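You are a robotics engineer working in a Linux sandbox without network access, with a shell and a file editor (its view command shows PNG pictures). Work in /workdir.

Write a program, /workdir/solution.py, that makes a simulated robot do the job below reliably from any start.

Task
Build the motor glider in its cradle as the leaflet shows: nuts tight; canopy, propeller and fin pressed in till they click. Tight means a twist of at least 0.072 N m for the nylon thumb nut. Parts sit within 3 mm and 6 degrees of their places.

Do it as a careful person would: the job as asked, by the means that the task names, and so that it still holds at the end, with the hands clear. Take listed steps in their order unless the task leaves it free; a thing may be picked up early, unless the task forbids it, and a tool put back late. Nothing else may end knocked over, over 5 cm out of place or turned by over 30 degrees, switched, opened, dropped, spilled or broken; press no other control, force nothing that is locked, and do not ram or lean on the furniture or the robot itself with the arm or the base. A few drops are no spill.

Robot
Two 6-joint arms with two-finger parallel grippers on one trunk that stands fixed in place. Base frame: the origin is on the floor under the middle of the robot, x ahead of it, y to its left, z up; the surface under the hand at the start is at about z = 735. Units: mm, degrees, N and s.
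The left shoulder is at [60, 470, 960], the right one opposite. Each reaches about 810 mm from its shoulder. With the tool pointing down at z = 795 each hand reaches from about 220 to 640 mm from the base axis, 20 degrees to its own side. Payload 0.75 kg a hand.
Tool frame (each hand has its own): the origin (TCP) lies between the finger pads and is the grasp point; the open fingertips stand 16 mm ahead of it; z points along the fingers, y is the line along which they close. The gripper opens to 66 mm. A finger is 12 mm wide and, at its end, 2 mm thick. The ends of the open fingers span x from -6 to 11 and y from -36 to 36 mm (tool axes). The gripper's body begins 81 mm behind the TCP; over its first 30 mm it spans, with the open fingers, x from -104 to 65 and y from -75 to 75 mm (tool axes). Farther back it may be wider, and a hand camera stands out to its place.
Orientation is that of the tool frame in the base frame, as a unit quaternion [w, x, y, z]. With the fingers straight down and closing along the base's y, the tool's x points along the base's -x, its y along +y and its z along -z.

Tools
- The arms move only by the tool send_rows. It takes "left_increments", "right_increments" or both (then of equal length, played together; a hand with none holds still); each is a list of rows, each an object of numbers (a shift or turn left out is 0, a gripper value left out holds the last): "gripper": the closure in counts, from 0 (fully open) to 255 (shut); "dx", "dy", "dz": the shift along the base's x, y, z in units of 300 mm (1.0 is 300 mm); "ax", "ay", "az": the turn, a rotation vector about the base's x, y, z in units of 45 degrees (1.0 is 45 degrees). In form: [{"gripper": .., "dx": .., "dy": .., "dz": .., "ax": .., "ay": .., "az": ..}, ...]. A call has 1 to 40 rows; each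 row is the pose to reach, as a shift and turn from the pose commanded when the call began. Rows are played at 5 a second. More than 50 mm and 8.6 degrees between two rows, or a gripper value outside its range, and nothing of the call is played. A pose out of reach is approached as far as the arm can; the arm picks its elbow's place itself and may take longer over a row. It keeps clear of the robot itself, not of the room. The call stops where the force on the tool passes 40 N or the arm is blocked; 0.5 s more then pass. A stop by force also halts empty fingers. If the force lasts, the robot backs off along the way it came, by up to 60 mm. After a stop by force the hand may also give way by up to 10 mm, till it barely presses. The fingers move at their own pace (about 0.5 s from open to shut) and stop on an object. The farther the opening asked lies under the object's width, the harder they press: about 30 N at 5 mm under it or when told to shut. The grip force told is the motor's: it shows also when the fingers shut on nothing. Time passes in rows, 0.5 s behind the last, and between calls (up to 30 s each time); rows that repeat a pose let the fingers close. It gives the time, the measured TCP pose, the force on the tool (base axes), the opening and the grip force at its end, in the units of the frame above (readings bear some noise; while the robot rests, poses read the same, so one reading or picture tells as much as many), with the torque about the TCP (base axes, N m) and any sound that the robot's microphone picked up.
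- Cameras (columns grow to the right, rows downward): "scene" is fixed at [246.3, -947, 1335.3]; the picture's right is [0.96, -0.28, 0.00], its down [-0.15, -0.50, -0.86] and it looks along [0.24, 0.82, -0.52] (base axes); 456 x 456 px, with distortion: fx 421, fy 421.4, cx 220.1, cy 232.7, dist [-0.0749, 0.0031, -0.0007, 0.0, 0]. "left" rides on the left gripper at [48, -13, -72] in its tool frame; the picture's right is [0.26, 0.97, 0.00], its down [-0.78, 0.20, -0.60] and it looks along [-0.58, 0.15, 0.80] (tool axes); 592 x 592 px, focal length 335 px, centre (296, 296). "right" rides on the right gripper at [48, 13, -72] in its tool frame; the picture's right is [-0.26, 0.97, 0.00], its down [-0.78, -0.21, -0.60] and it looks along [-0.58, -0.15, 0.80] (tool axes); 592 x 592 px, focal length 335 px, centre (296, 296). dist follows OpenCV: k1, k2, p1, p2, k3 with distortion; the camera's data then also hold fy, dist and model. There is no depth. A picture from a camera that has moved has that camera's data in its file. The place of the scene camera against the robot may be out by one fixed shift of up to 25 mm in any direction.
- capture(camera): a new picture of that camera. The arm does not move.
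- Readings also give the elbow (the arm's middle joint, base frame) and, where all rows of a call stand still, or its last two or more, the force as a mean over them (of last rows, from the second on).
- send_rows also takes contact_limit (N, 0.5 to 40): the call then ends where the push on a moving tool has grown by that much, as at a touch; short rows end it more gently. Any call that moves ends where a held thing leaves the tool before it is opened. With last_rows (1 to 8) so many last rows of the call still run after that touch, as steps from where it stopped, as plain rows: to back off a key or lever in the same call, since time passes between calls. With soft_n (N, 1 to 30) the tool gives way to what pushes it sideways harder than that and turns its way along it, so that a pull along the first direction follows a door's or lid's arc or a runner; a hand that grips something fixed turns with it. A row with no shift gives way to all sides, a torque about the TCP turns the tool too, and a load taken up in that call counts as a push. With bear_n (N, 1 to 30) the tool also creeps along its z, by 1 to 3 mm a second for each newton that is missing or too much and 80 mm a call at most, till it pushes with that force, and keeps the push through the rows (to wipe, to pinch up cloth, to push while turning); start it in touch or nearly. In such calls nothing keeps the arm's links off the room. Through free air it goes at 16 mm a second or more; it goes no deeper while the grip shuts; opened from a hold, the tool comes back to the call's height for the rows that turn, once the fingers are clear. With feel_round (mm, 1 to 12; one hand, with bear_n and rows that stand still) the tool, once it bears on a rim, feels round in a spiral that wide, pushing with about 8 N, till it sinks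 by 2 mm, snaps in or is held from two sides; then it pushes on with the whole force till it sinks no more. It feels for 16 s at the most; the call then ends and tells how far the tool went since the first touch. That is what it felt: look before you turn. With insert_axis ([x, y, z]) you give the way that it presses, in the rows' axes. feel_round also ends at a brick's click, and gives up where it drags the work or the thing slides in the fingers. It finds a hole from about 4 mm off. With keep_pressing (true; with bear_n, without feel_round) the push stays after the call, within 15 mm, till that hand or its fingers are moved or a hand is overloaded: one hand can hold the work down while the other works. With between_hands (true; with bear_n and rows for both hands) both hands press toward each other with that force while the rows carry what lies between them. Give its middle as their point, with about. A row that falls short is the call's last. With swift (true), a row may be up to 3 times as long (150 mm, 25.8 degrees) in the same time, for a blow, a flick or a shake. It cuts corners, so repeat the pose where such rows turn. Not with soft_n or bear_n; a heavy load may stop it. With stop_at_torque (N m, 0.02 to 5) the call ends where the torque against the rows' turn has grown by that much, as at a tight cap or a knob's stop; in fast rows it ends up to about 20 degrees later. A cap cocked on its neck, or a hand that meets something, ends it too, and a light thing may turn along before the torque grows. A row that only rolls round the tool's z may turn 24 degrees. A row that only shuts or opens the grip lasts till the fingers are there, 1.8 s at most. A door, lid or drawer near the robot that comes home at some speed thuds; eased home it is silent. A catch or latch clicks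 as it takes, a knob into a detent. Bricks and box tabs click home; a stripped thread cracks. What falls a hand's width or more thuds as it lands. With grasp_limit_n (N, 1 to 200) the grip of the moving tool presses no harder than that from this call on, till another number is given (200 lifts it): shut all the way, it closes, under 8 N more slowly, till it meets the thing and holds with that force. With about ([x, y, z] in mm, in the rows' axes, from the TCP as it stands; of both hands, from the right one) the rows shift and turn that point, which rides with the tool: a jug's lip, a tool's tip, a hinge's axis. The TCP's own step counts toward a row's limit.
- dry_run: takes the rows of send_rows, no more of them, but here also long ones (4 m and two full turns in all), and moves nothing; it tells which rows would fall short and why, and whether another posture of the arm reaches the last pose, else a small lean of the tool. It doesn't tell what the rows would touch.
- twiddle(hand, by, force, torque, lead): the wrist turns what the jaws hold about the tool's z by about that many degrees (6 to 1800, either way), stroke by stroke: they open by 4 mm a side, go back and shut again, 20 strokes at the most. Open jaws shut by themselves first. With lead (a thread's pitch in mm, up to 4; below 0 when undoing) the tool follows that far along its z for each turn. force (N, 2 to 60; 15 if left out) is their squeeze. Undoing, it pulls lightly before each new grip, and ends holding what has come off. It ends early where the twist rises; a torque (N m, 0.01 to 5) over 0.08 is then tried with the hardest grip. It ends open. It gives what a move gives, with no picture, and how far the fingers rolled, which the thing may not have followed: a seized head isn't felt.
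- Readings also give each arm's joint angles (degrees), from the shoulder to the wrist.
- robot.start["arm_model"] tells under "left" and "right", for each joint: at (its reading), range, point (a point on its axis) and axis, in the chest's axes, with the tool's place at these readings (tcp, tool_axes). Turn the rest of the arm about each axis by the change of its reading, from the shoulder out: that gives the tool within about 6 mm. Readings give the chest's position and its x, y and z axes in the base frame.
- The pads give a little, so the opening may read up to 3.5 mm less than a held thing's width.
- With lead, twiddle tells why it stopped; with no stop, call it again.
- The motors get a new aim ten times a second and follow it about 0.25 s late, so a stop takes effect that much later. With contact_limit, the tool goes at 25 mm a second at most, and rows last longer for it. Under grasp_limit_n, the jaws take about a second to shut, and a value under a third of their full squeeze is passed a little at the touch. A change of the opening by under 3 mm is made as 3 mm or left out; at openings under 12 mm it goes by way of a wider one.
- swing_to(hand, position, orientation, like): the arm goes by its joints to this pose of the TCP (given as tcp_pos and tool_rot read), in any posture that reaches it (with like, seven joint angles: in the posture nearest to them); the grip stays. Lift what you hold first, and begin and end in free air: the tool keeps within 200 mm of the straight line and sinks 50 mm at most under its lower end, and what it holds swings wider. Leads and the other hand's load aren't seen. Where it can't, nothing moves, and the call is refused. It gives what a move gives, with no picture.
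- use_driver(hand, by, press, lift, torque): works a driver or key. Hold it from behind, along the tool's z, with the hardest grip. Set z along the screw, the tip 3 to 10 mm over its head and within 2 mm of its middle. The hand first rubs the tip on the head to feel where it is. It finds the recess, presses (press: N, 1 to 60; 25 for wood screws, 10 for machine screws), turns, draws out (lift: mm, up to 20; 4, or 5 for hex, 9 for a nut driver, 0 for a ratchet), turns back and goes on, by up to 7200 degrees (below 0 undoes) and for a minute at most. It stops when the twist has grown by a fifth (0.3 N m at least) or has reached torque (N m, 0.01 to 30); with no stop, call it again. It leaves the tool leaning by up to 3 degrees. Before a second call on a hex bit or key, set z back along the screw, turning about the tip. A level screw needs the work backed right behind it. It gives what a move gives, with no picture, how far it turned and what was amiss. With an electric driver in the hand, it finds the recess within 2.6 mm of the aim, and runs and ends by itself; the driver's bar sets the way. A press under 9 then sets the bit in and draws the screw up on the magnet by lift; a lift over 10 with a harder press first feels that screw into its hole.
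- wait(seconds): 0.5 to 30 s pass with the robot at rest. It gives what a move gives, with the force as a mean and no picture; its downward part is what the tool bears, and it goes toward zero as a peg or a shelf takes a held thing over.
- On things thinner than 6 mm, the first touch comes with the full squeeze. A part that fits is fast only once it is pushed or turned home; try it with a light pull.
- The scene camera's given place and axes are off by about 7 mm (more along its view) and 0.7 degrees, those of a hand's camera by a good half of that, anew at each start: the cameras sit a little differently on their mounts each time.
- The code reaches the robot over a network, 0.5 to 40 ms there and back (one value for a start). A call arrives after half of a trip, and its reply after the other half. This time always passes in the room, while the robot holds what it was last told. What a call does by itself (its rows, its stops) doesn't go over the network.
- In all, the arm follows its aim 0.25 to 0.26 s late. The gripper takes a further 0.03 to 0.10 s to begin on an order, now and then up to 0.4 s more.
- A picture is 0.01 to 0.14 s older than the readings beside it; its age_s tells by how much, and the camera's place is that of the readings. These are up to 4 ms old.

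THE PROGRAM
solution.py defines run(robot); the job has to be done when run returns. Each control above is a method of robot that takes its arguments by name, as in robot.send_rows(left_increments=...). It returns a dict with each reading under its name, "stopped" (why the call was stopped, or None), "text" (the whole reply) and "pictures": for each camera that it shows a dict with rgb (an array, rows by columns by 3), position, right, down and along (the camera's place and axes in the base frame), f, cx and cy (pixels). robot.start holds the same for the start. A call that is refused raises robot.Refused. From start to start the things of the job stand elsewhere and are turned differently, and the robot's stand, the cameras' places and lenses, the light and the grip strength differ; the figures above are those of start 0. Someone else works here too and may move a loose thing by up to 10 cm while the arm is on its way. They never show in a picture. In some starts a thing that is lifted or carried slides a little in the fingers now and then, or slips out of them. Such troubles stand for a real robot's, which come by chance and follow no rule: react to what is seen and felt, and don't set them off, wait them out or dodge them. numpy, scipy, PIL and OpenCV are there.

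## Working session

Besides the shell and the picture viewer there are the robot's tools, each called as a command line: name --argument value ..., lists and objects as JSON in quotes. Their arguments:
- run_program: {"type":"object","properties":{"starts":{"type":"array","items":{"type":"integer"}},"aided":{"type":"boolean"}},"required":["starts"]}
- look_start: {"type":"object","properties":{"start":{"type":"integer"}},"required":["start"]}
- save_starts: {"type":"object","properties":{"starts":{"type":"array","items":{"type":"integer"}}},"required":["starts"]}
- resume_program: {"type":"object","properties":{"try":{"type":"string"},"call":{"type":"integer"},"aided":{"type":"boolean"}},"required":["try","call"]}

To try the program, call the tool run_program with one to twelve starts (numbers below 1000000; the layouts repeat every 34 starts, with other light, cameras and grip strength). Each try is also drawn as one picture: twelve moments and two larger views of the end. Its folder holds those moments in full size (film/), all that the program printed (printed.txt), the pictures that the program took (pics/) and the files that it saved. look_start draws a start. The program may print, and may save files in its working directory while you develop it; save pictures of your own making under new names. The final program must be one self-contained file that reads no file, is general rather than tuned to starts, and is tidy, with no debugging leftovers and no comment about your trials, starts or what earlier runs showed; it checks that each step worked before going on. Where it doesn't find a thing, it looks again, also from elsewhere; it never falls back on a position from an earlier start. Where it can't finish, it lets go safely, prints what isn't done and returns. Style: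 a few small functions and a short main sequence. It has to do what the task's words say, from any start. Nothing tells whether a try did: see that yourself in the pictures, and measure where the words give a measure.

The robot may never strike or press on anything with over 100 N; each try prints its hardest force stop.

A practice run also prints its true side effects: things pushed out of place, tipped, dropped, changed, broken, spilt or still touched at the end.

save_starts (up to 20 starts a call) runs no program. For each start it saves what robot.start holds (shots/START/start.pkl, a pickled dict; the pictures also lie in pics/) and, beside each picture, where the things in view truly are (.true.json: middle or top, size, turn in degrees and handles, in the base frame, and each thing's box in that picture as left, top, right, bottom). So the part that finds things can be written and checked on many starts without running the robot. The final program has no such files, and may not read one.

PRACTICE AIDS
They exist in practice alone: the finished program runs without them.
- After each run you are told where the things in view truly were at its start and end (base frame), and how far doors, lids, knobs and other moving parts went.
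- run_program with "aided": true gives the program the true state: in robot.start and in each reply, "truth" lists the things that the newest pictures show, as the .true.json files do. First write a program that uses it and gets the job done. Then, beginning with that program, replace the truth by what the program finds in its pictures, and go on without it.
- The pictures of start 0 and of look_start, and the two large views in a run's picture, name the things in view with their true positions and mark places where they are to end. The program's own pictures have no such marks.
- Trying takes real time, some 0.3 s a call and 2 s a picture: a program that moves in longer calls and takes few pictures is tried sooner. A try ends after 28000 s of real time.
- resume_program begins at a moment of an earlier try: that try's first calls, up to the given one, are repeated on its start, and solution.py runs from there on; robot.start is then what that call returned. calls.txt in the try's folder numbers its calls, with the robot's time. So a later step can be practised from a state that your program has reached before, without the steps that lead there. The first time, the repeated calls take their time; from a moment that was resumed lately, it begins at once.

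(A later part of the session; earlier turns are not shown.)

run_program --starts '[12,11,3]' --aided true

```text
start 12: the program ran to its end; ended at 45 s after 30 calls; force stops 0; side effects: none; picture: runs/037_start12/film.png
truly, at the start (base frame, mm): slim battery middle [570.0, 227.0, 757.0], turned 99.0 degrees; glider receiver middle [644.0, 411.0, 757.0], turned -14.0 degrees; tail servo middle [519.0, -136.0, 760.0], turned -105.0 degrees; tail servo middle [473.0, -438.0, 760.0], turned -106.0 degrees; glider wing middle [440.0, -20.0, 769.0], turned 0.0 degrees; glider tailplane middle [575.0, -304.0, 759.0], turned -90.0 degrees; glider canopy middle [651.0, 158.0, 759.0], turned 92.0 degrees; nylon thumb nut middle [703.0, 398.0, 753.0], turned 34.0 degrees; glider fin middle [655.0, -408.0, 789.0], turned -90.0 degrees; glider propeller middle [557.0, 361.0, 768.0], turned -180.0 degrees; glider fuselage middle [570.0, -24.0, 815.0], turned -90.0 degrees; blue project board middle [555.0, -20.0, 771.0], turned -90.0 degrees
truly, at the end (base frame, mm): glider receiver middle [641.0, 411.0, 757.0], turned -14.0 degrees; tail servo middle [516.0, -136.0, 760.0], turned -105.0 degrees; tail servo middle [452.0, -431.0, 754.0], turned -116.0 degrees; glider wing middle [437.0, -20.0, 769.0], turned 0.0 degrees; glider tailplane middle [572.0, -305.0, 759.0], turned -90.0 degrees; glider canopy middle [648.0, 158.0, 759.0], turned 92.0 degrees; nylon thumb nut middle [700.0, 398.0, 753.0], turned 34.0 degrees; glider fin middle [652.0, -408.0, 789.0], turned -90.0 degrees; glider propeller middle [554.0, 360.0, 768.0], turned 180.0 degrees; carbon arm middle [299.0, 684.0, 952.0], turned 3.0 degrees; racing drone middle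 [508.0, 781.0, 963.0], turned -2.0 degrees; glider fuselage middle [567.0, -24.0, 815.0], turned -90.0 degrees; blue project board middle [552.0, -20.0, 771.0], turned -90.0 degrees
cp seen 12; cp pressed 20; cp pulled 30;

start 11: the program ran to its end; ended at 43 s after 30 calls; force stops 0; side effects: none; picture: runs/037_start11/film.png
truly, at the start (base frame, mm): slim battery middle [466.0, 348.0, 757.0], turned 122.0 degrees; glider receiver middle [643.0, 236.0, 757.0], turned 51.0 degrees; tail servo middle [459.0, -469.0, 760.0], turned -128.0 degrees; tail servo middle [438.0, -335.0, 760.0], turned -105.0 degrees; glider wing middle [440.0, -20.0, 769.0], turned 0.0 degrees; glider tailplane middle [575.0, -304.0, 759.0], turned -90.0 degrees; glider canopy middle [749.0, 373.0, 759.0], turned -164.0 degrees; nylon thumb nut middle [656.0, 285.0, 753.0], turned 54.0 degrees; nylon thumb nut middle [725.0, -430.0, 753.0], turned 57.0 degrees; glider fin middle [655.0, -408.0, 789.0], turned -90.0 degrees; glider propeller middle [557.0, 361.0, 768.0], turned -180.0 degrees; glider fuselage middle [570.0, -24.0, 815.0], turned -90.0 degrees; blue project board middle [555.0, -20.0, 771.0], turned -90.0 degrees
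truly, at the end (base frame, mm): slim battery middle [463.0, 348.0, 757.0], turned 122.0 degrees; tail servo middle [455.0, -506.0, 746.0], turned 112.0 degrees; tail servo middle [434.0, -335.0, 760.0], turned -105.0 degrees; glider wing middle [437.0, -20.0, 769.0], turned 0.0 degrees; glider tailplane middle [571.0, -305.0, 759.0], turned -90.0 degrees; glider canopy middle [746.0, 373.0, 759.0], turned -164.0 degrees; nylon thumb nut middle [721.0, -430.0, 753.0], turned 57.0 degrees; glider fin middle [651.0, -408.0, 789.0], turned -90.0 degrees; glider propeller middle [554.0, 360.0, 768.0], turned 180.0 degrees; racing drone middle [508.0, 781.0, 963.0], turned -2.0 degrees; glider fuselage middle [567.0, -24.0, 815.0], turned -90.0 degrees; blue project board middle [552.0, -20.0, 771.0], turned -90.0 degrees
cp seen 12; cp pressed 20; cp pulled 30;

start 3: the program ran to its end; ended at 43 s after 30 calls; force stops 0; side effects: none; picture: runs/037_start3/film.png
truly, at the start (base frame, mm): slim battery middle [534.0, 296.0, 757.0], turned -26.0 degrees; glider receiver middle [701.0, 365.0, 757.0], turned 109.0 degrees; tail servo middle [535.0, -372.0, 760.0], turned -40.0 degrees; tail servo middle [522.0, -201.0, 760.0], turned 33.0 degrees; glider wing middle [440.0, -20.0, 769.0], turned 0.0 degrees; glider tailplane middle [575.0, -304.0, 759.0], turned -90.0 degrees; glider canopy middle [594.0, 207.0, 759.0], turned -170.0 degrees; nylon thumb nut middle [636.0, 384.0, 753.0], turned 153.0 degrees; nylon thumb nut middle [639.0, -74.0, 753.0], turned -139.0 degrees; glider fin middle [655.0, -408.0, 789.0], turned -90.0 degrees; glider propeller middle [557.0, 361.0, 768.0], turned -180.0 degrees; glider fuselage middle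 [570.0, -24.0, 815.0], turned -90.0 degrees; blue project board middle [555.0, -20.0, 771.0], turned -90.0 degrees
truly, at the end (base frame, mm): slim battery middle [524.0, 296.0, 757.0], turned -26.0 degrees; glider receiver middle [692.0, 364.0, 757.0], turned 109.0 degrees; tail servo middle [524.0, -372.0, 760.0], turned -40.0 degrees; glider wing middle [430.0, -20.0, 769.0], turned 0.0 degrees; glider tailplane middle [564.0, -305.0, 759.0], turned -90.0 degrees; glider canopy middle [584.0, 206.0, 759.0], turned -170.0 degrees; nylon thumb nut middle [626.0, 383.0, 753.0], turned 153.0 degrees; nylon thumb nut middle [629.0, -74.0, 753.0], turned -139.0 degrees; glider fin middle [644.0, -408.0, 789.0], turned -90.0 degrees; glider propeller middle [547.0, 360.0, 768.0], turned 180.0 degrees; carbon arm middle [299.0, 684.0, 952.0], turned 3.0 degrees; drone prop middle [696.0, 709.0, 953.0], turned -7.0 degrees; racing drone middle [508.0, 781.0, 963.0], turned -2.0 degrees; glider fuselage middle [560.0, -24.0, 815.0], turned -90.0 degrees; blue project board middle [544.0, -20.0, 771.0], turned -90.0 degrees
cp seen 12; cp pressed 20; cp pulled 30;
```

```bash
cd /workdir; for s in 12 11 3; do echo == $s; dev/lg 037_start$s | grep -v CHECKP; done
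```

```text
== 12
0 v0 look r no grid
2 v1 look r no grid
12 v7 spot [ 0. 430. 0.] 33.60
14 v7 look l no grid
16 v8 pressed [ -0.69 430.81 0.39] [-4.2 1. 15.5]
16 v8 spot [ 0. -430. 0.] 33.60
20 v9 pressed [ 1.02 -428.75 -0.44] [ 0.1 1.6 14.6]
21 v9 drag -20 [-12.11 0.81 0.87] [ 7.7 -1. 9.8]
21 v9 drag -20 [-11.24 0.53 0.09] [ 8.2 0.1 10.9]
22 v9 [[555.0, -20.0, 771.0]] -90.00
23 v9 drag -50 [-42.48 1.81 0.81] [7.9 0.4 9.1]
23 v9 drag -50 [-41.89 -1.15 0.34] [6.8 0.5 9.9]
24 v9 [[554.0, -20.0, 771.0]] -90.00
25 v9 drag -100 [-92.91 1.87 0.76] [5.6 1. 8.2]
25 v9 drag -100 [-92.44 -3.57 0.37] [ 7.3 -0.2 8.4]
26 v9 [[552.0, -20.0, 771.0]] -90.00
== 11
12 v7 spot [ 0. 430. 0.] 33.60
14 v7 look l no grid
16 v8 pressed [ -1.8 429.07 -1.06] [-5.9 1.7 26.1]
16 v8 spot [ 0. -430. 0.] 33.60
20 v9 pressed [ 0.5 -429.76 0.29] [-0.8 0.2 23.6]
21 v9 drag -20 [-11.18 -0.12 -0.68] [ 8.4 -0.9 16.9]
21 v9 drag -20 [-10.33 -0.45 0.95] [ 8.5 1.7 17. ]
22 v9 [[555.0, -20.0, 771.0]] -90.00
23 v9 drag -50 [-41.71 1.48 -0.72] [ 8.1 0.1 16. ]
23 v9 drag -50 [-39.42 -1.79 1.01] [ 8.9 0.9 17.2]
24 v9 [[554.0, -20.0, 771.0]] -90.00
25 v9 drag -100 [-93.4 2.07 -0.73] [ 8. -0.7 13.7]
25 v9 drag -100 [-91.62 -3. 0.98] [ 7.2 0. 13.6]
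26 v9 [[552.0, -20.0, 771.0]] -90.00
== 3
12 v7 spot [ 0. 430. 0.] 33.60
14 v7 look l no grid
16 v8 pressed [ 0.56 431.53 -1.08] [-0.1 1.8 29.7]
16 v8 spot [ 0. -430. 0.] 33.60
20 v9 pressed [ -1.25 -426.33 -0.01] [-1.9 0.9 28.8]
21 v9 drag -20 [-8.41 1.55 -0.38] [13.5 -0.5 19.8]
21 v9 drag -20 [-8.27 3.11 0.61] [13.9 1.7 19.4]
22 v9 [[554.0, -20.0, 771.0]] -90.00
23 v9 drag -50 [-37.87 2.61 -0.25] [13. 0.3 18.9]
23 v9 drag -50 [-41.52 1.19 0.39] [11. 2.5 19.5]
24 v9 [[550.0, -20.0, 771.0]] -90.00
25 v9 drag -100 [-88.13 3.12 -0.24] [10.5 0.6 16.3]
25 v9 drag -100 [-89.51 -1.23 0.27] [ 9.5 -0.1 17.3]
26 v9 [[544.0, -20.0, 771.0]] -90.00
```

```bash
cd /workdir; ls; ls src dev; wc -l src/*.py; cat src/a_geom.py src/b_model.py
```

```text
dev
pics
runs
shots
solution.py
src
src_bak1
start0
dev:
C006.pkl
G006.pkl
arm0.py
ba.py
base0.py
c1.py
cal_f.py
cal_fus.py
cal_parts.py
col.py
dv.py
em.py
em2.py
fr.py
fr2.py
ft.py
grid0.py
harness.py
kin.py
ld.py
lg
m7.py
meas.py
mkviews.py
mont.py
mv.py
rp.py
sag.py
sim.py
startviews.pkl
sv.py
t1.py
t2.py
t3.py
t4.py
t5.py
t6.py
t7.py
t8.py
t_grid.py
why.py
x1.py
x2.py
x3.py
x4.py
x5.py
x6.py
x7.py
x8.py
zoom.py

src:
a_geom.py
b_model.py
c_view.py
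d_arm.py
e_kit.py
f_plan.py
h_job.py
  203 src/a_geom.py
  104 src/b_model.py
  194 src/c_view.py
  231 src/d_arm.py
   63 src/e_kit.py
  129 src/f_plan.py
  188 src/h_job.py
 1112 total
"""Builds the motor glider in its cradle.

All places are in the board's frame: the origin is the middle of the board's top, x points away from the robot, y toward
the glider's nose and z up. Units are mm, degrees and N. The hand cameras find their own place from the board's grid,
which calibrates each arm as it works; parts are measured by fitting their outlines to the pictures.
"""
import itertools

import cv2
import numpy as np
from numpy.linalg import inv, norm
from scipy.spatial import ConvexHull

X, Y, Z = np.eye(3)
HOOKS = []  #DEV
def note(*a): [h(*a) for h in HOOKS]  #DEV


class Trouble(Exception):
    """A step did not work out."""


# ---------------------------------------------------------------- geometry

def rot(vector):
    """Rotation matrix of a rotation vector in degrees."""
    return cv2.Rodrigues(np.radians(np.asarray(vector, float)))[0]


def rotvec(matrix):
    return np.degrees(cv2.Rodrigues(np.ascontiguousarray(matrix[:3, :3]))[0].ravel())


def pose(place=(0, 0, 0), turn=(0, 0, 0)):
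    """4 x 4 pose from a place and a rotation vector or matrix."""
    result = np.eye(4)
    result[:3, :3] = turn if np.ndim(turn) == 2 else rot(turn)
    result[:3, 3] = place
    return result


def apply(frame, points):
    return np.asarray(points, float) @ frame[:3, :3].T + frame[:3, 3]


def moved(frame, step, about=None):
    """The frame shifted by step[:3] and turned by step[3:] (if given) about a point, both in the outer axes."""
    about = frame[:3, 3] if about is None else np.asarray(about, float)
    turn = rot(step[3:]) if len(step) > 3 else np.eye(3)
    return pose(about + step[:3] + turn @ (frame[:3, 3] - about), turn @ frame[:3, :3])


def between(start, end, about=None):
    """The step with which moved() takes start to end."""
    about = start[:3, 3] if about is None else np.asarray(about, float)
    change = end @ inv(start)
    return np.r_[apply(change, about) - about, rotvec(change)]


def unit(vectors):
    return vectors / np.maximum(norm(vectors, axis=-1, keepdims=True), 1e-12)


def heading(frame):
    return np.degrees(np.arctan2(frame[1, 0], frame[0, 0]))


def angle(a, b):
    return np.degrees(np.arccos(np.clip(unit(a) @ unit(b), -1, 1)))


class Solid:
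    """A convex body. Its tint tells how its colour stands out from what is round it (None: its outline isn't used)."""

    def __init__(self, points, tint=None):
        hull = ConvexHull(np.asarray(points, float))
        normals = hull.equations[:, :3]
        pairs = [(i, j) for i, row in enumerate(hull.neighbors) for j in row if j > i and normals[i] @ normals[j] < 0.999999]
        self.tint = tint
        self.points = hull.points[hull.vertices]
        self.faces = hull.points[hull.simplices]
        walls = np.c_[np.r_[np.eye(3), -np.eye(3)], np.r_[-hull.max_bound, hull.min_bound]]
        self.planes = np.unique(np.r_[hull.equations, walls].round(5), axis=0)
        self.ends = np.array([hull.points[np.intersect1d(*hull.simplices[list(pair)])] for pair in pairs])
        self.sides = normals[np.array(pairs)]
        self.middle = (self.points.min(0) + self.points.max(0)) / 2
        self.radius = norm(self.points - self.middle, axis=1).max()

    def hit(self, eye, rays):
        """How far along each unit ray from the eye the body begins (inf where the ray misses it)."""
        result = np.full(len(rays), np.inf)
        near = norm(np.cross(rays, self.middle - eye), axis=1) < self.radius
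        slope = rays[near] @ self.planes[:, :3].T + 1e-12
        reach = -(self.planes[:, :3] @ eye + self.planes[:, 3]) / slope
        enter, leave = np.where(slope < 0, reach, 0).max(1), np.where(slope > 0, reach, np.inf).min(1)
        result[near] = np.where(enter < leave, enter, np.inf)
        return result

    def distance(self, points):
        """A lower bound of each point's distance from the body, negative inside."""
        return (points @ self.planes[:, :3].T + self.planes[:, 3]).max(1)

    def outline(self, eye):
        """The edges that bound the body as seen from the eye, each running with the body on its left."""
        facing = np.einsum('ijk,ik->ij', self.sides, eye - self.ends[:, 0]) > 0
        ends = self.ends[facing[:, 0] != facing[:, 1]]
        left = np.cross(ends[:, 1] - ends[:, 0], self.points.mean(0) - ends[:, 0])
        return np.where((np.sum(left * (eye - ends[:, 0]), 1) > 0)[:, None, None], ends, ends[:, ::-1])


class Mark:
    """A flat patch on a surface; its corners run anticlockwise as seen from outside.

    Where it is the top of a wall (1) or the mouth of a pocket (-1), only edges that hide their wall are used.
    """

    def __init__(self, corners, tint, sides=None, wall=0):
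        corners = np.asarray(corners, float)
        self.corners, self.tint, self.sides, self.wall = corners, tint, sides, wall
        self.normal = unit(np.cross(corners, np.roll(corners, -1, 0)).sum(0))
        self.ends = np.stack([corners, np.roll(corners, -1, 0)], 1)[slice(None) if sides is None else list(sides)]

    def at(self, frame):
        return Mark(apply(frame, self.corners), self.tint, self.sides, self.wall)

    def outline(self, eye):
        sights, walls = unit(eye - self.ends.mean(1)), unit(np.cross(self.ends[:, 1] - self.ends[:, 0], self.normal))
        return self.ends[(sights @ self.normal > 0.15) & (self.wall * np.sum(sights * walls, 1) < 0.04)]


class Shape:
    """Solids and marks in one frame."""

    def __init__(self, solids, marks=()):
        self.solids, self.marks = list(solids), list(marks)
        self.points = np.vstack([solid.points for solid in self.solids])
        self.low, self.high = self.points.min(0), self.points.max(0)
        self.middle = (self.low + self.high) / 2

    def at(self, frame):
        return Shape([Solid(apply(frame, solid.points), solid.tint) for solid in self.solids], [mark.at(frame) for mark in self.marks])

    def cloud(self, spacing):
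        """Points all over the solids' surfaces."""
        patches = [self.points]
        for face in np.vstack([solid.faces for solid in self.solids]):
            count = int(norm(face - np.roll(face, 1, 0), axis=1).max() / spacing) + 1
            a, b = np.triu_indices(count + 1)
            patches.append(np.c_[a, b - a, count - b] @ face / count)
        points = np.vstack(patches)
        return np.r_[self.points, points[np.unique((points / spacing).round(), axis=0, return_index=True)[1]]]

    def distance(self, points, slack):
        """The least room between the shape and points with a slack round each; more than 25 mm is told as 25."""
        near = np.all((points > self.low - 30) & (points < self.high + 30), 1)
        points, slack = points[near], slack[near]
        return min((solid.distance(points) - slack).min(initial=25.0) for solid in self.solids) if near.any() else 25.0


def spread(*deviations):
    return np.diag(np.square(np.array(deviations, float)))


def turned(covariance, frame):
    """A covariance of steps along the frame's own axes, for steps along the outer ones."""
    axes = np.kron(np.eye(2), frame[:3, :3])
    return axes @ covariance @ axes.T


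def corners(xs, ys, zs):
    return np.array(list(itertools.product(xs, ys, zs)), float)


def bevelled(length, width, height, bevel):
    """Corners of a box that stands on the origin, with its edges cut back."""
    half = np.array([length, width, height]) / 2
    return np.vstack([corners(*[(-s, s) for s in half - bevel * (1 - axis)]) for axis in np.eye(3)]) + half * Z


def ring(radius, x, y, z, count=20):
    turns = np.arange(count) * 2 * np.pi / count
    return np.c_[x + radius * np.cos(turns), y + radius * np.sin(turns), np.full(count, z)]


def rectangle(x, y, z, size_x, size_y):
    return np.array([(-1, -1, 0), (1, -1, 0), (1, 1, 0), (-1, 1, 0)]) * (size_x / 2, size_y / 2, 0) + (x, y, z)


def mirrored(points, axis):
    points = np.asarray(points, float)
    return np.vstack([points, points * (1 - 2 * axis)])


def lathe(profile, count):
    """Points of a body turned about y, from (y, radius) pairs."""
    return np.vstack([ring(radius, 0, 0, y, count) for y, radius in profile])[:, [0, 2, 1]]


def oval(y, half_width, low, high, roundness, turns):
    """A cross-section between a box (roundness 0) and an ellipse (1), at the given angles."""
    sides = np.c_[np.cos(np.radians(turns)), np.sin(np.radians(turns))].round(9)
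    across, up = (np.sign(sides) * np.abs(sides) ** roundness).T
    return np.c_[half_width * across, np.full(len(up), y), (high + low + (high - low) * up) / 2]
from a_geom import *  #DEV


# ---------------------------------------------------------------- the kit and the hand
# Each part is drawn as it sits in the finished glider: y toward the nose, z up.

DARK, WHITE, PALE = (-0.33, -0.33, -0.33), (0.8, 0.3, -0.1), (1.0, 0.0, -0.6)
RED, YELLOW, BLUE, ORANGE = (1.0, -0.7, -0.5), (0.6, 0.4, -1.0), (-0.7, -0.5, 0.4), (1.0, -0.2, -0.8)
BOARD_HALF, BOARD_THICKNESS = np.array([195.0, 450.0]), 12.0
GRID = (np.array([-172.27, -123.05, -73.89, -24.84, 24.79, 73.93, 123.11, 172.23]),
        np.array([-422.16, -372.39, -322.61, -272.72, -223.09, -174.15, -124.38, -74.62, -24.89,
                  24.98, 74.73, 124.45, 174.16, 223.79, 272.82, 322.55, 372.27, 422.07]))
DECK, STUDS, STUD_TOP, WING_TOP = 64.0, (50.0, 6.0), 100.0, 89.0
PINCH = np.array([4.2, 0.0, 14.6])


def cylinder(radius, y, low, high, tint=None, count=10):
    return Solid(np.r_[ring(radius, 0, y, low, count), ring(radius, 0, y, high, count)], tint)


def fuselage_shape():
    stations = [(170, 22, 38), (-20, 22.1, 38), (-142.4, 11.1, 44), (-207, 9.1, 46)]
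    sections = [np.r_[corners((-w, w), [y], (DECK, keel + 8)), corners((8 - w, w - 8), [y], [keel])] for y, w, keel in stations]
    turns = np.arange(0, 360, 22.5)
    nose = np.r_[oval(170, 21.1, 37, 71.3, 0.35, turns), oval(185, 20.2, 37.2, 72.7, 0.8, turns), oval(200, 13.5, 42.5, 69.5, 1, turns)]
    saddle = np.r_[corners((-22, 22), (76.6, -22), [DECK]), corners((-20, 20), (76.6, -5), [80])]
    solids = [Solid(np.r_[a, b]) for a, b in zip(sections, sections[1:])] + [Solid(nose, RED), Solid(saddle)]
    solids += [cylinder(2, y, 80, STUD_TOP) for y in STUDS] + [cylinder(2, y, DECK, 68) for y in (-153, -199)]
    rear = [(side * w, y, DECK) for side in (-1, 1) for y, w, _ in stations[1:][::-side]]
    marks = [Mark(rectangle(0, 123.5, DECK, 44.1, 93), WHITE, (1, 3), 1), Mark(rear, WHITE, range(5), 1), Mark(rectangle(0, 160, DECK, 40, 20), WHITE, [2])]
    pockets = [(136, 17, 45), (96, 15, 23), (-39, 11.9, 22.9), (-71, 11.9, 22.9), (-176, 5.6, 26.8)]
    marks += [Mark(rectangle(0, y, DECK, width, length), DARK, wall=-1) for y, width, length in pockets]
    return Shape(solids, marks + [Mark(oval(200, 3.2, 52.8, 59.2, 1, -turns), (-1.0, 0.5, 0.5))])


def blocks(*ranges):
    return Shape([Solid(corners(*block)) for block in ranges])


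def canopy_shape():
    arches = [(46, 20.7, 10.4), (33.3, 21.5, 18.9), (5.7, 21.5, 25.3), (-25.4, 21.5, 24.3), (-46, 21.2, 18)]
    return Shape([Solid(np.vstack([oval(y, w, -h, h, 0.75, np.arange(0, 181, 15)) for y, w, h in arches]), DARK)])


def propeller_shape():
    blade = np.array([(x, 6.1 + side * sweep + skin, side * chord) for x, sweep, chord in ((12, -1.9, 3.8), (29, -1.7, 5.6), (53, -0.25, 2.2))
                      for side in (-1, 1) for skin in (-0.5, 0.5)])
    spinner = lathe([(0, 13), (16.3, 13), (24, 10.7), (30.1, 6.1), (33, 1.5)], 16)
    return Shape([Solid(spinner, WHITE), Solid(lathe([(0, 2), (-9, 2), (-12, 0.8)], 8)), Solid(blade, DARK), Solid(blade * (-1, 1, -1), DARK)])


def tailplane_shape():
    outline = mirrored([(12, 30.1), (79.7, 8.1), (85.9, -2.1), (85.9, -23.9), (77.5, -29)], X[:2])
    marks = [Mark(rectangle(0, 0, 5, 5.6, 26.8), DARK), Mark(rectangle(0, -8, 5, 124.2, 34), (0.0, 0.6, 0.4), (1, 3))]
    return Shape([Solid([(x, y, z) for x, y in outline for z in (0, 5)], PALE)], marks + [Mark(ring(2.25, 0, y, 5, 10), DARK) for y in (-23, 23)])


def fin_shape():
    outline = [(29.7, 16), (-5.4, 77.9), (-12.1, 83.7), (-29.8, 83.7), (-36, 77.6), (-31.9, 16)]
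    return Shape([Solid([(x, y, z) for y, z in outline for x in (-2.5, 2.5)], RED), Solid(corners((-2.5, 2.5), (-13, 13), (0, 16)), RED)])


def wing_shape():
    half = np.array([(16, 40.1, 2.2), (16, 33.8, 7.5), (16, 16.6, 9.5), (16, -38.2, 1.2), (16, 32.3, 0),
                     (218.7, 32.8, 15.5), (218.7, 28.5, 19.7), (218.7, 16.7, 21), (218.7, -21, 14.8), (218.7, 27.4, 14.9),
                     (231, 27.2, 16.8), (231, 15.7, 18.4), (231, -11.1, 14.6)])
    marks = [Mark(ring(2.4, 0, y, 9, 10), DARK) for y in (-22, 22)] + [Mark([(-7, 30, 9), (7, 30, 9), (0, 38, 9)], RED)]
    return Shape([Solid(corners((-16, 16), (-38, 40), (0, 9)), PALE), Solid(half, PALE), Solid(half * (-1, 1, 1), PALE)], marks)


def servo_shape():
    return Shape([Solid(bevelled(11, 22, 20, 1.3), BLUE), cylinder(4.5, -5, 20, 24), Solid(corners((-9, 9), (-7.2, -2.8), (24.3, 25.7)), WHITE)])


def nut_shape():
    body = np.vstack([ring(radius, 0, 0, z) for radius, z in ((6.7, 0), (7.75, 1), (7.75, 11), (6.7, 12))])
    return Shape([Solid(body, ORANGE)], [Mark(ring(2.2, 0, 0, z, 10)[::way], (-1.0, 0.0, 0.3)) for z, way in ((12, 1), (0, -1))])


GROUND = blocks(((-250, 500), (-800, 800), (-60, -BOARD_THICKNESS)), ((-195, 195), (-450, 450), (-BOARD_THICKNESS, 0)))
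STANDS = blocks(((-19, 49), (140, 160), (0, 56)), ((-19, 49), (-10, 10), (0, 56)), ((-5, 35), (-208, -188), (0, 46)),
                ((-5, 35), (-219, -208), (0, 59)), ((-15, 19), (369, 389), (0, 10)), ((89, 111), (-400, -370), (0, 10)),
                ((-29, -21), (-301, -269), (0, 10)), ((61, 69), (-301, -269), (0, 10)))
FUSELAGE, WING = fuselage_shape(), wing_shape()
FUSELAGE_HOME, WING_HOME = pose((15, 0, 0)), pose((-114, 0, 12), (0, 0, 90))
LANDMARKS = Shape(FUSELAGE.at(FUSELAGE_HOME).solids + WING.at(WING_HOME).solids,
                  [Mark(rectangle(0, 0, 0, 384, 894), (-1.0, -0.1, 0.9))] + FUSELAGE.at(FUSELAGE_HOME).marks[:3])
FINGER = (np.array([(-0.8, 0, 15), (-0.8, 1.6, 15), (9.2, 0, 14.3), (9.2, 1.6, 14.3),
                    (-19.1, 5, -36.9), (-19.1, 25.2, -36.9), (20, 5, -39.6), (20, 25.2, -39.6)]),
          np.r_[corners((-21, 19), (5, 26), [-33]), corners((-27, 25), (5, 27), (-41, -55)), corners((-22, 19), (6, 27), [-81])])
PALM = Shape(blocks(((-24, 24), (-75, 75), (-115, -81)), ((24, 50), (-24, 24), (-100, -86)), ((-106, -24), (-26, 26), (-150, -100)),
                    ((-32, 32), (-36, 36), (-230, -115))).solids
             + [Solid([(x, y, z) for x, z in ((56, -72), (67, -83), (57, -95), (45, -84)) for y in (-26, 26)])])
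FINGER_CLOUD, PALM_CLOUD = np.r_[Shape([Solid(FINGER[0])]).cloud(2.5), Shape([Solid(FINGER[1])]).cloud(6)], PALM.cloud(8)


def fingers(gap):
    return Shape([Solid((piece + gap / 2 * Y) * (1, side, 1), tint) for side in (-1, 1) for piece, tint in zip(FINGER, (DARK, None))])


def hand_cloud(gap):
    """Points over the hand in the tool's frame, and the room that each needs beyond the fingertips'."""
    points = np.r_[mirrored(FINGER_CLOUD + gap / 2 * Y, Y), PALM_CLOUD]
    return points, np.clip(-points[:, 2] / 12, 0, 6)
```

```bash
cd /workdir; cat src/c_view.py
```

```text
from b_model import *  #DEV


# ---------------------------------------------------------------- pictures

class View:
    """A picture with the pose of its camera and the things that may hide others in it."""

    def __init__(self, picture, camera):
        self.rgb = cv2.GaussianBlur(picture['rgb'].astype('f4'), (0, 0), 0.7)
        self.focal, self.centre = picture['f'], np.array([picture['cx'], picture['cy']]) - 0.5
        self.size = self.rgb.shape[0]
        self.camera = camera

    @staticmethod
    def planned(camera):
        """A blank view, to work out what a hand's camera would see."""
        return View(dict(rgb=np.zeros((592, 1, 3)), f=335, cx=296, cy=296), camera)

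    def project(self, points):
        local = apply(inv(self.camera), points)
        return local[..., :2] / np.maximum(local[..., 2:], 1.0) * self.focal + self.centre

    def rays(self, pixels):
        return unit(np.c_[(pixels - self.centre) / self.focal, np.ones(len(pixels))]) @ self.camera[:3, :3].T

    def on_level(self, pixels, height):
        rays = self.rays(np.atleast_2d(pixels))
        return self.camera[:3, 3] + rays * ((height - self.camera[2, 3]) / np.minimum(rays[:, 2:], -1e-3))

    def inside(self, pixels, margin):
        return np.all((pixels > margin) & (pixels < self.size - 1 - margin), -1)

    def colours(self, pixels):
        return cv2.remap(self.rgb, pixels.astype('f4'), None, cv2.INTER_LINEAR, borderMode=cv2.BORDER_REPLICATE)

    def depths(self, pixels, shape, frame):
        """For each solid of the shape, how far away it is behind each pixel."""
        eye, rays = apply(inv(frame), self.camera[:3, 3]), self.rays(pixels) @ frame[:3, :3]
        return np.array([solid.hit(eye, rays) for solid in shape.solids])

    def across(self, points, tangents):
        """Pixels of edge points, and the unit steps in the picture that lead outward across the edge."""
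        pixels = self.project(points)
        along = unit(self.project(points + 0.1 * tangents) - pixels)
        return pixels, np.c_[-along[:, 1], along[:, 0]]

    def samples(self, shape, frame, others, spacing=4.0):
        """Points on the shape's edges that are in plain sight, in its own frame, with their tangents and tints."""
        eye, found = apply(inv(frame), self.camera[:3, 3]), [np.zeros((0, 11))]
        for index, item in enumerate(shape.solids + shape.marks):
            for a, b in item.outline(eye) if item.tint is not None else ():
                count = int(min(norm(np.subtract(*self.project(apply(frame, (a, b))))) / spacing + 0.6, 150))
                shares = (np.arange(count)[:, None] + 0.5) / max(count, 1)
                found.append(np.c_[a + shares * (b - a), np.tile(np.r_[unit(b - a), item.tint, index, norm(b - a)], (count, 1))])
        found = np.vstack(found)
        found = found[self.inside(self.project(apply(frame, found[:, :3])), 4) & (apply(inv(self.camera) @ frame, found[:, :3])[:, 2] > 5)]
        pixels, outward = self.across(apply(frame, found[:, :3]), found[:, 3:6] @ frame[:3, :3].T)
        away, owner = norm(found[:, :3] - eye, axis=1), found[:, 9].astype(int)
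        keep = self.depths(pixels, shape, frame).min(0) > away - 1.5
        beyond = self.depths(pixels + 2 * outward, shape, frame)
        for index, solid in enumerate(shape.solids):
            alike = [i for i, other in enumerate(shape.solids) if other.tint == solid.tint or other.tint is None]
            keep &= (owner != index) | np.isinf(beyond[alike].min(0))
        for (other, place), side in itertools.product(others, (-3, 3)):
            keep &= self.depths(pixels + side * outward, other, place).min(0) > away - 0.5
        return found[keep, :3], found[keep, 3:6], found[keep, 6:9]

    def edges(self, pixels, outward, tints, reach):
        """Along each outward step, where the best edge of the right tint lies (nan where there is none)."""
        steps, along = np.arange(-reach - 3, reach + 3.1, 0.5), outward[:, ::-1] * (1, -1)
        lines = pixels[:, None] + steps[:, None] * outward[:, None]
        colours = sum(self.colours(lines + side * along[:, None]) for side in (-1.2, 0, 1.2)) / 3
        logs = np.log(colours + 12)
        contrast = np.einsum('ijk,ik->ij', logs[:, 2:-10] - logs[:, 10:-2], tints)
        slope = norm(colours[:, 6:-4] - colours[:, 4:-6], axis=2)
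        before, here, after = slope[:, :-2], slope[:, 1:-1], slope[:, 2:]
        offsets = steps[6:-6]
        score = np.where((here >= before) & (here > after) & (here > 4) & (contrast > 0.1), np.minimum(contrast, 0.7), 0)
        score *= np.exp(-(offsets / reach) ** 2)
        rows, best = np.arange(len(pixels)), score.argmax(1)
        before, here, after = before[rows, best], here[rows, best], after[rows, best]
        exact = offsets[best] + 0.25 * (after - before) / np.maximum(2 * here - before - after, 1e-6)
        return np.where(score[rows, best] > 0, exact, np.nan)

    def contrasts(self, shape, frame, shifts):
        """How well the shape's outline stands out with the shape shifted along its own axes by each of these."""
        points, tangents, tints = self.samples(shape, frame, ())
        _, outward = self.across(apply(frame, points), tangents @ frame[:3, :3].T)
        pixels = self.project(apply(frame, points + shifts[:, None]))
        inner, outer = [np.log(self.colours(pixels + side * outward) + 12) for side in (-4, 4)]
        return np.clip(np.sum((inner - outer) * tints, 2), 0, 0.5).mean(1)

    def fit(self, shape, frame, doubt, others=(), reaches=(8, 4, 2), about=None):
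        """Moves a shape from a guessed pose until its edges lie on the picture's.

        doubt is the guess's covariance for a step about the given point. Returns the pose, its covariance, the number
        of edge points that agree and the number that should be in sight.
        """
        about, guess = frame[:3, 3] if about is None else about, frame
        prior = weight = inv(doubt)
        agree = np.zeros(0, bool)
        for reach in reaches:
            points, tangents, tints = self.samples(shape, frame, others)
            if len(points) < 6:
                return guess, doubt, 0, len(points)
            pixels, outward = self.across(apply(frame, points), tangents @ frame[:3, :3].T)
            offsets = self.edges(pixels, outward, tints, reach)
            seen = np.isfinite(offsets)
            targets = pixels + outward * np.nan_to_num(offsets)[:, None]
            for scale in np.maximum(reach * np.array([1, 0.5, 0.35, 0.25]), 0.6):
                world, done = apply(frame, points), between(guess, frame, about)
                pixels, local = self.project(world), apply(inv(self.camera), world)
                miss = np.sum((pixels - targets) * outward, 1)
                pull = np.c_[outward, -np.sum(outward * local[:, :2], 1) / local[:, 2]] * self.focal / local[:, 2:] @ self.camera[:3, :3].T
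                slopes = np.c_[pull, np.radians(np.cross(world - about - done[:3], pull))]
                trust = seen / (1 + (miss / scale) ** 2) ** 2 / max(reach / 2, 1) ** 2
                weight = slopes.T @ (slopes * trust[:, None]) + prior
                frame = moved(frame, -np.linalg.solve(weight, slopes.T @ (trust * miss) + prior @ done), about + done[:3])
            agree = seen & (np.abs(miss) < 1.2)
        return frame, inv(weight), int(agree.sum()), len(agree)

    def board_mask(self):
        red, green, blue = np.moveaxis(cv2.GaussianBlur(self.rgb, (0, 0), 1.0) + 2, 2, 0)
        return (blue > 1.25 * red) & (blue < 3.4 * red) & (green > 1.1 * red) & (blue > 1.08 * green) & (blue < 1.85 * green) & (blue > 40)

    def grid_lines(self):
        """Pixels on the middle of the board's thin pale lines, and the lines' directions there."""
        mask = cv2.erode(self.board_mask().astype('u1'), np.ones((9, 9), 'u1')) > 0
        if mask.sum() < 500:
            return np.zeros((0, 2)), np.zeros((0, 2))
        smooth = cv2.GaussianBlur(np.log(self.rgb[..., 0] + self.rgb[..., 1] + 10), (0, 0), 1.2)
        dx, dy = cv2.Sobel(smooth, -1, 1, 0) / 8, cv2.Sobel(smooth, -1, 0, 1) / 8
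        xx, xy, yy = [cv2.GaussianBlur(cv2.Sobel(a, -1, i, 1 - i) / 8, (0, 0), 0.6) for a, i in ((dx, 1), (dx, 0), (dy, 0))]
        strength = np.hypot((xx - yy) / 2, xy)
        crest = np.maximum(strength - (xx + yy) / 2, 0) * mask
        cos2, sin2, total = [cv2.GaussianBlur(a * crest, (0, 0), 3) for a in ((yy - xx) / 2, -xy, strength)]
        nx, ny = np.cos(np.arctan2(sin2, cos2) / 2), np.sin(np.arctan2(sin2, cos2) / 2)
        bend = xx * nx * nx + 2 * xy * nx * ny + yy * ny * ny
        shift = -(dx * nx + dy * ny) / np.minimum(bend, -1e-6)
        on = mask & (bend < -3.5 * np.median(np.abs(bend[mask]))) & (np.abs(shift) < 0.55) & (np.hypot(cos2, sin2) > 0.7 * total)
        _, labels, boxes, _ = cv2.connectedComponentsWithStats(cv2.dilate(on.astype('u1'), np.ones((3, 3), 'u1')))
        on &= (np.hypot(boxes[:, 2], boxes[:, 3]) > 14)[labels]
        return np.argwhere(on)[:, ::-1] + shift[on][:, None] * np.c_[nx[on], ny[on]], np.c_[-ny[on], nx[on]]

    def find_board(self, doubt, hand):
        """Corrects a camera pose that is far off by the outlines of the board and the big things on it.

        Returns the pose's covariance, or None where they don't fit.
        """
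        sparse = np.argwhere(np.ones((self.size // 10,) * 2))[:, ::-1] * 10
        sparse = sparse[(self.rays(sparse)[:, 2] < -0.4) & (self.rgb[sparse[:, 1], sparse[:, 0]].max(1) > 60)]
        votes, spots = np.where(self.board_mask()[sparse[:, 1], sparse[:, 0]], 1, -0.5), self.on_level(sparse, 0)
        shifts, eye, tries = np.arange(-250, 251, 5), self.camera[:3, 3], []
        for turn in range(-12, 13, 4):
            turned_spots = (spots - eye) @ rot(turn * Z).T + eye
            on_x, on_y = [1.0 * (np.abs(turned_spots[:, i] + shifts[:, None]) < BOARD_HALF[i]) for i in (0, 1)]
            scores = on_x * votes @ on_y.T
            i, j = np.unravel_index(scores.argmax(), scores.shape)
            tries.append((scores[i, j], np.array([shifts[i], shifts[j], 0, 0, 0, turn])))
        fits, step = [], max(tries, key=lambda entry: entry[0])[1]
        below = apply(inv(moved(self.camera, step)), np.r_[eye[:2] + step[:2], 0])
        for tilt in ((0, 0), (3, 3), (3, -3), (-3, 3), (-3, -3)):
            camera = moved(self.camera, step)
            camera = moved(camera, np.r_[0, 0, 0, tilt, 0], apply(camera, below))
            frame, sure, agree, expected = self.fit(LANDMARKS, self.camera @ inv(camera), doubt, [hand], (32, 20, 12, 6, 3, 2), eye)
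            fits.append((agree, expected, frame, sure))
        agree, expected, frame, sure = max(fits, key=lambda entry: entry[0])
        self.camera = inv(frame) @ self.camera
        return 4 * sure + spread(1, 1, 1, 0.2, 0.2, 0.2) if agree > max(150, 0.55 * expected) else None

    def fit_grid(self, doubt):
        """Refines the camera's pose from the grid; returns the weight of that measurement, or None if there is none."""
        pixels, directions = self.grid_lines()
        steep = self.rays(pixels)[:, 2] < -0.3
        pixels, directions, guess = pixels[steep], directions[steep], self.camera
        if len(pixels) < 100:
            return None
        planes = unit(np.cross(self.rays(pixels), self.rays(pixels + directions)))
        axes = (np.abs(planes[:, 1]) < np.abs(planes[:, 0])).astype(int)
        straight = np.abs(planes[np.arange(len(axes)), axes]) < 0.12
        pixels, along = pixels[straight], np.eye(3)[axes[straight]]
        for scale in (8, 5, 3, 2, 1, 1, 0.6, 0.6):
            rays, spots = self.rays(pixels), self.on_level(pixels, 0)
            for i, lines in enumerate(GRID):
                spots[:, i] = np.where(along[:, i], spots[:, i], lines[np.abs(spots[:, i, None] - lines).argmin(1)])
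            planes = np.cross(spots - self.camera[:3, 3], along)
            gain = self.focal / norm((planes @ self.camera[:3, :3])[:, :2], axis=1) / (rays @ self.camera[:3, 2])
            miss = gain * np.sum(planes * rays, 1)
            slopes = gain[:, None] * np.c_[np.cross(rays, along), np.radians(np.cross(rays, planes))]
            weighted = slopes.T / (1 + (miss / scale) ** 2) ** 2 / 4
            self.camera = moved(self.camera, -np.linalg.solve(weighted @ slopes + inv(doubt) / 4, weighted @ miss + inv(doubt) / 4 @ between(guess, self.camera)))
        agree = np.abs(miss) < 1.2
        return weighted @ slopes + inv(doubt) / 4 if agree.sum() > 80 and agree.mean() > 0.6 else None
```

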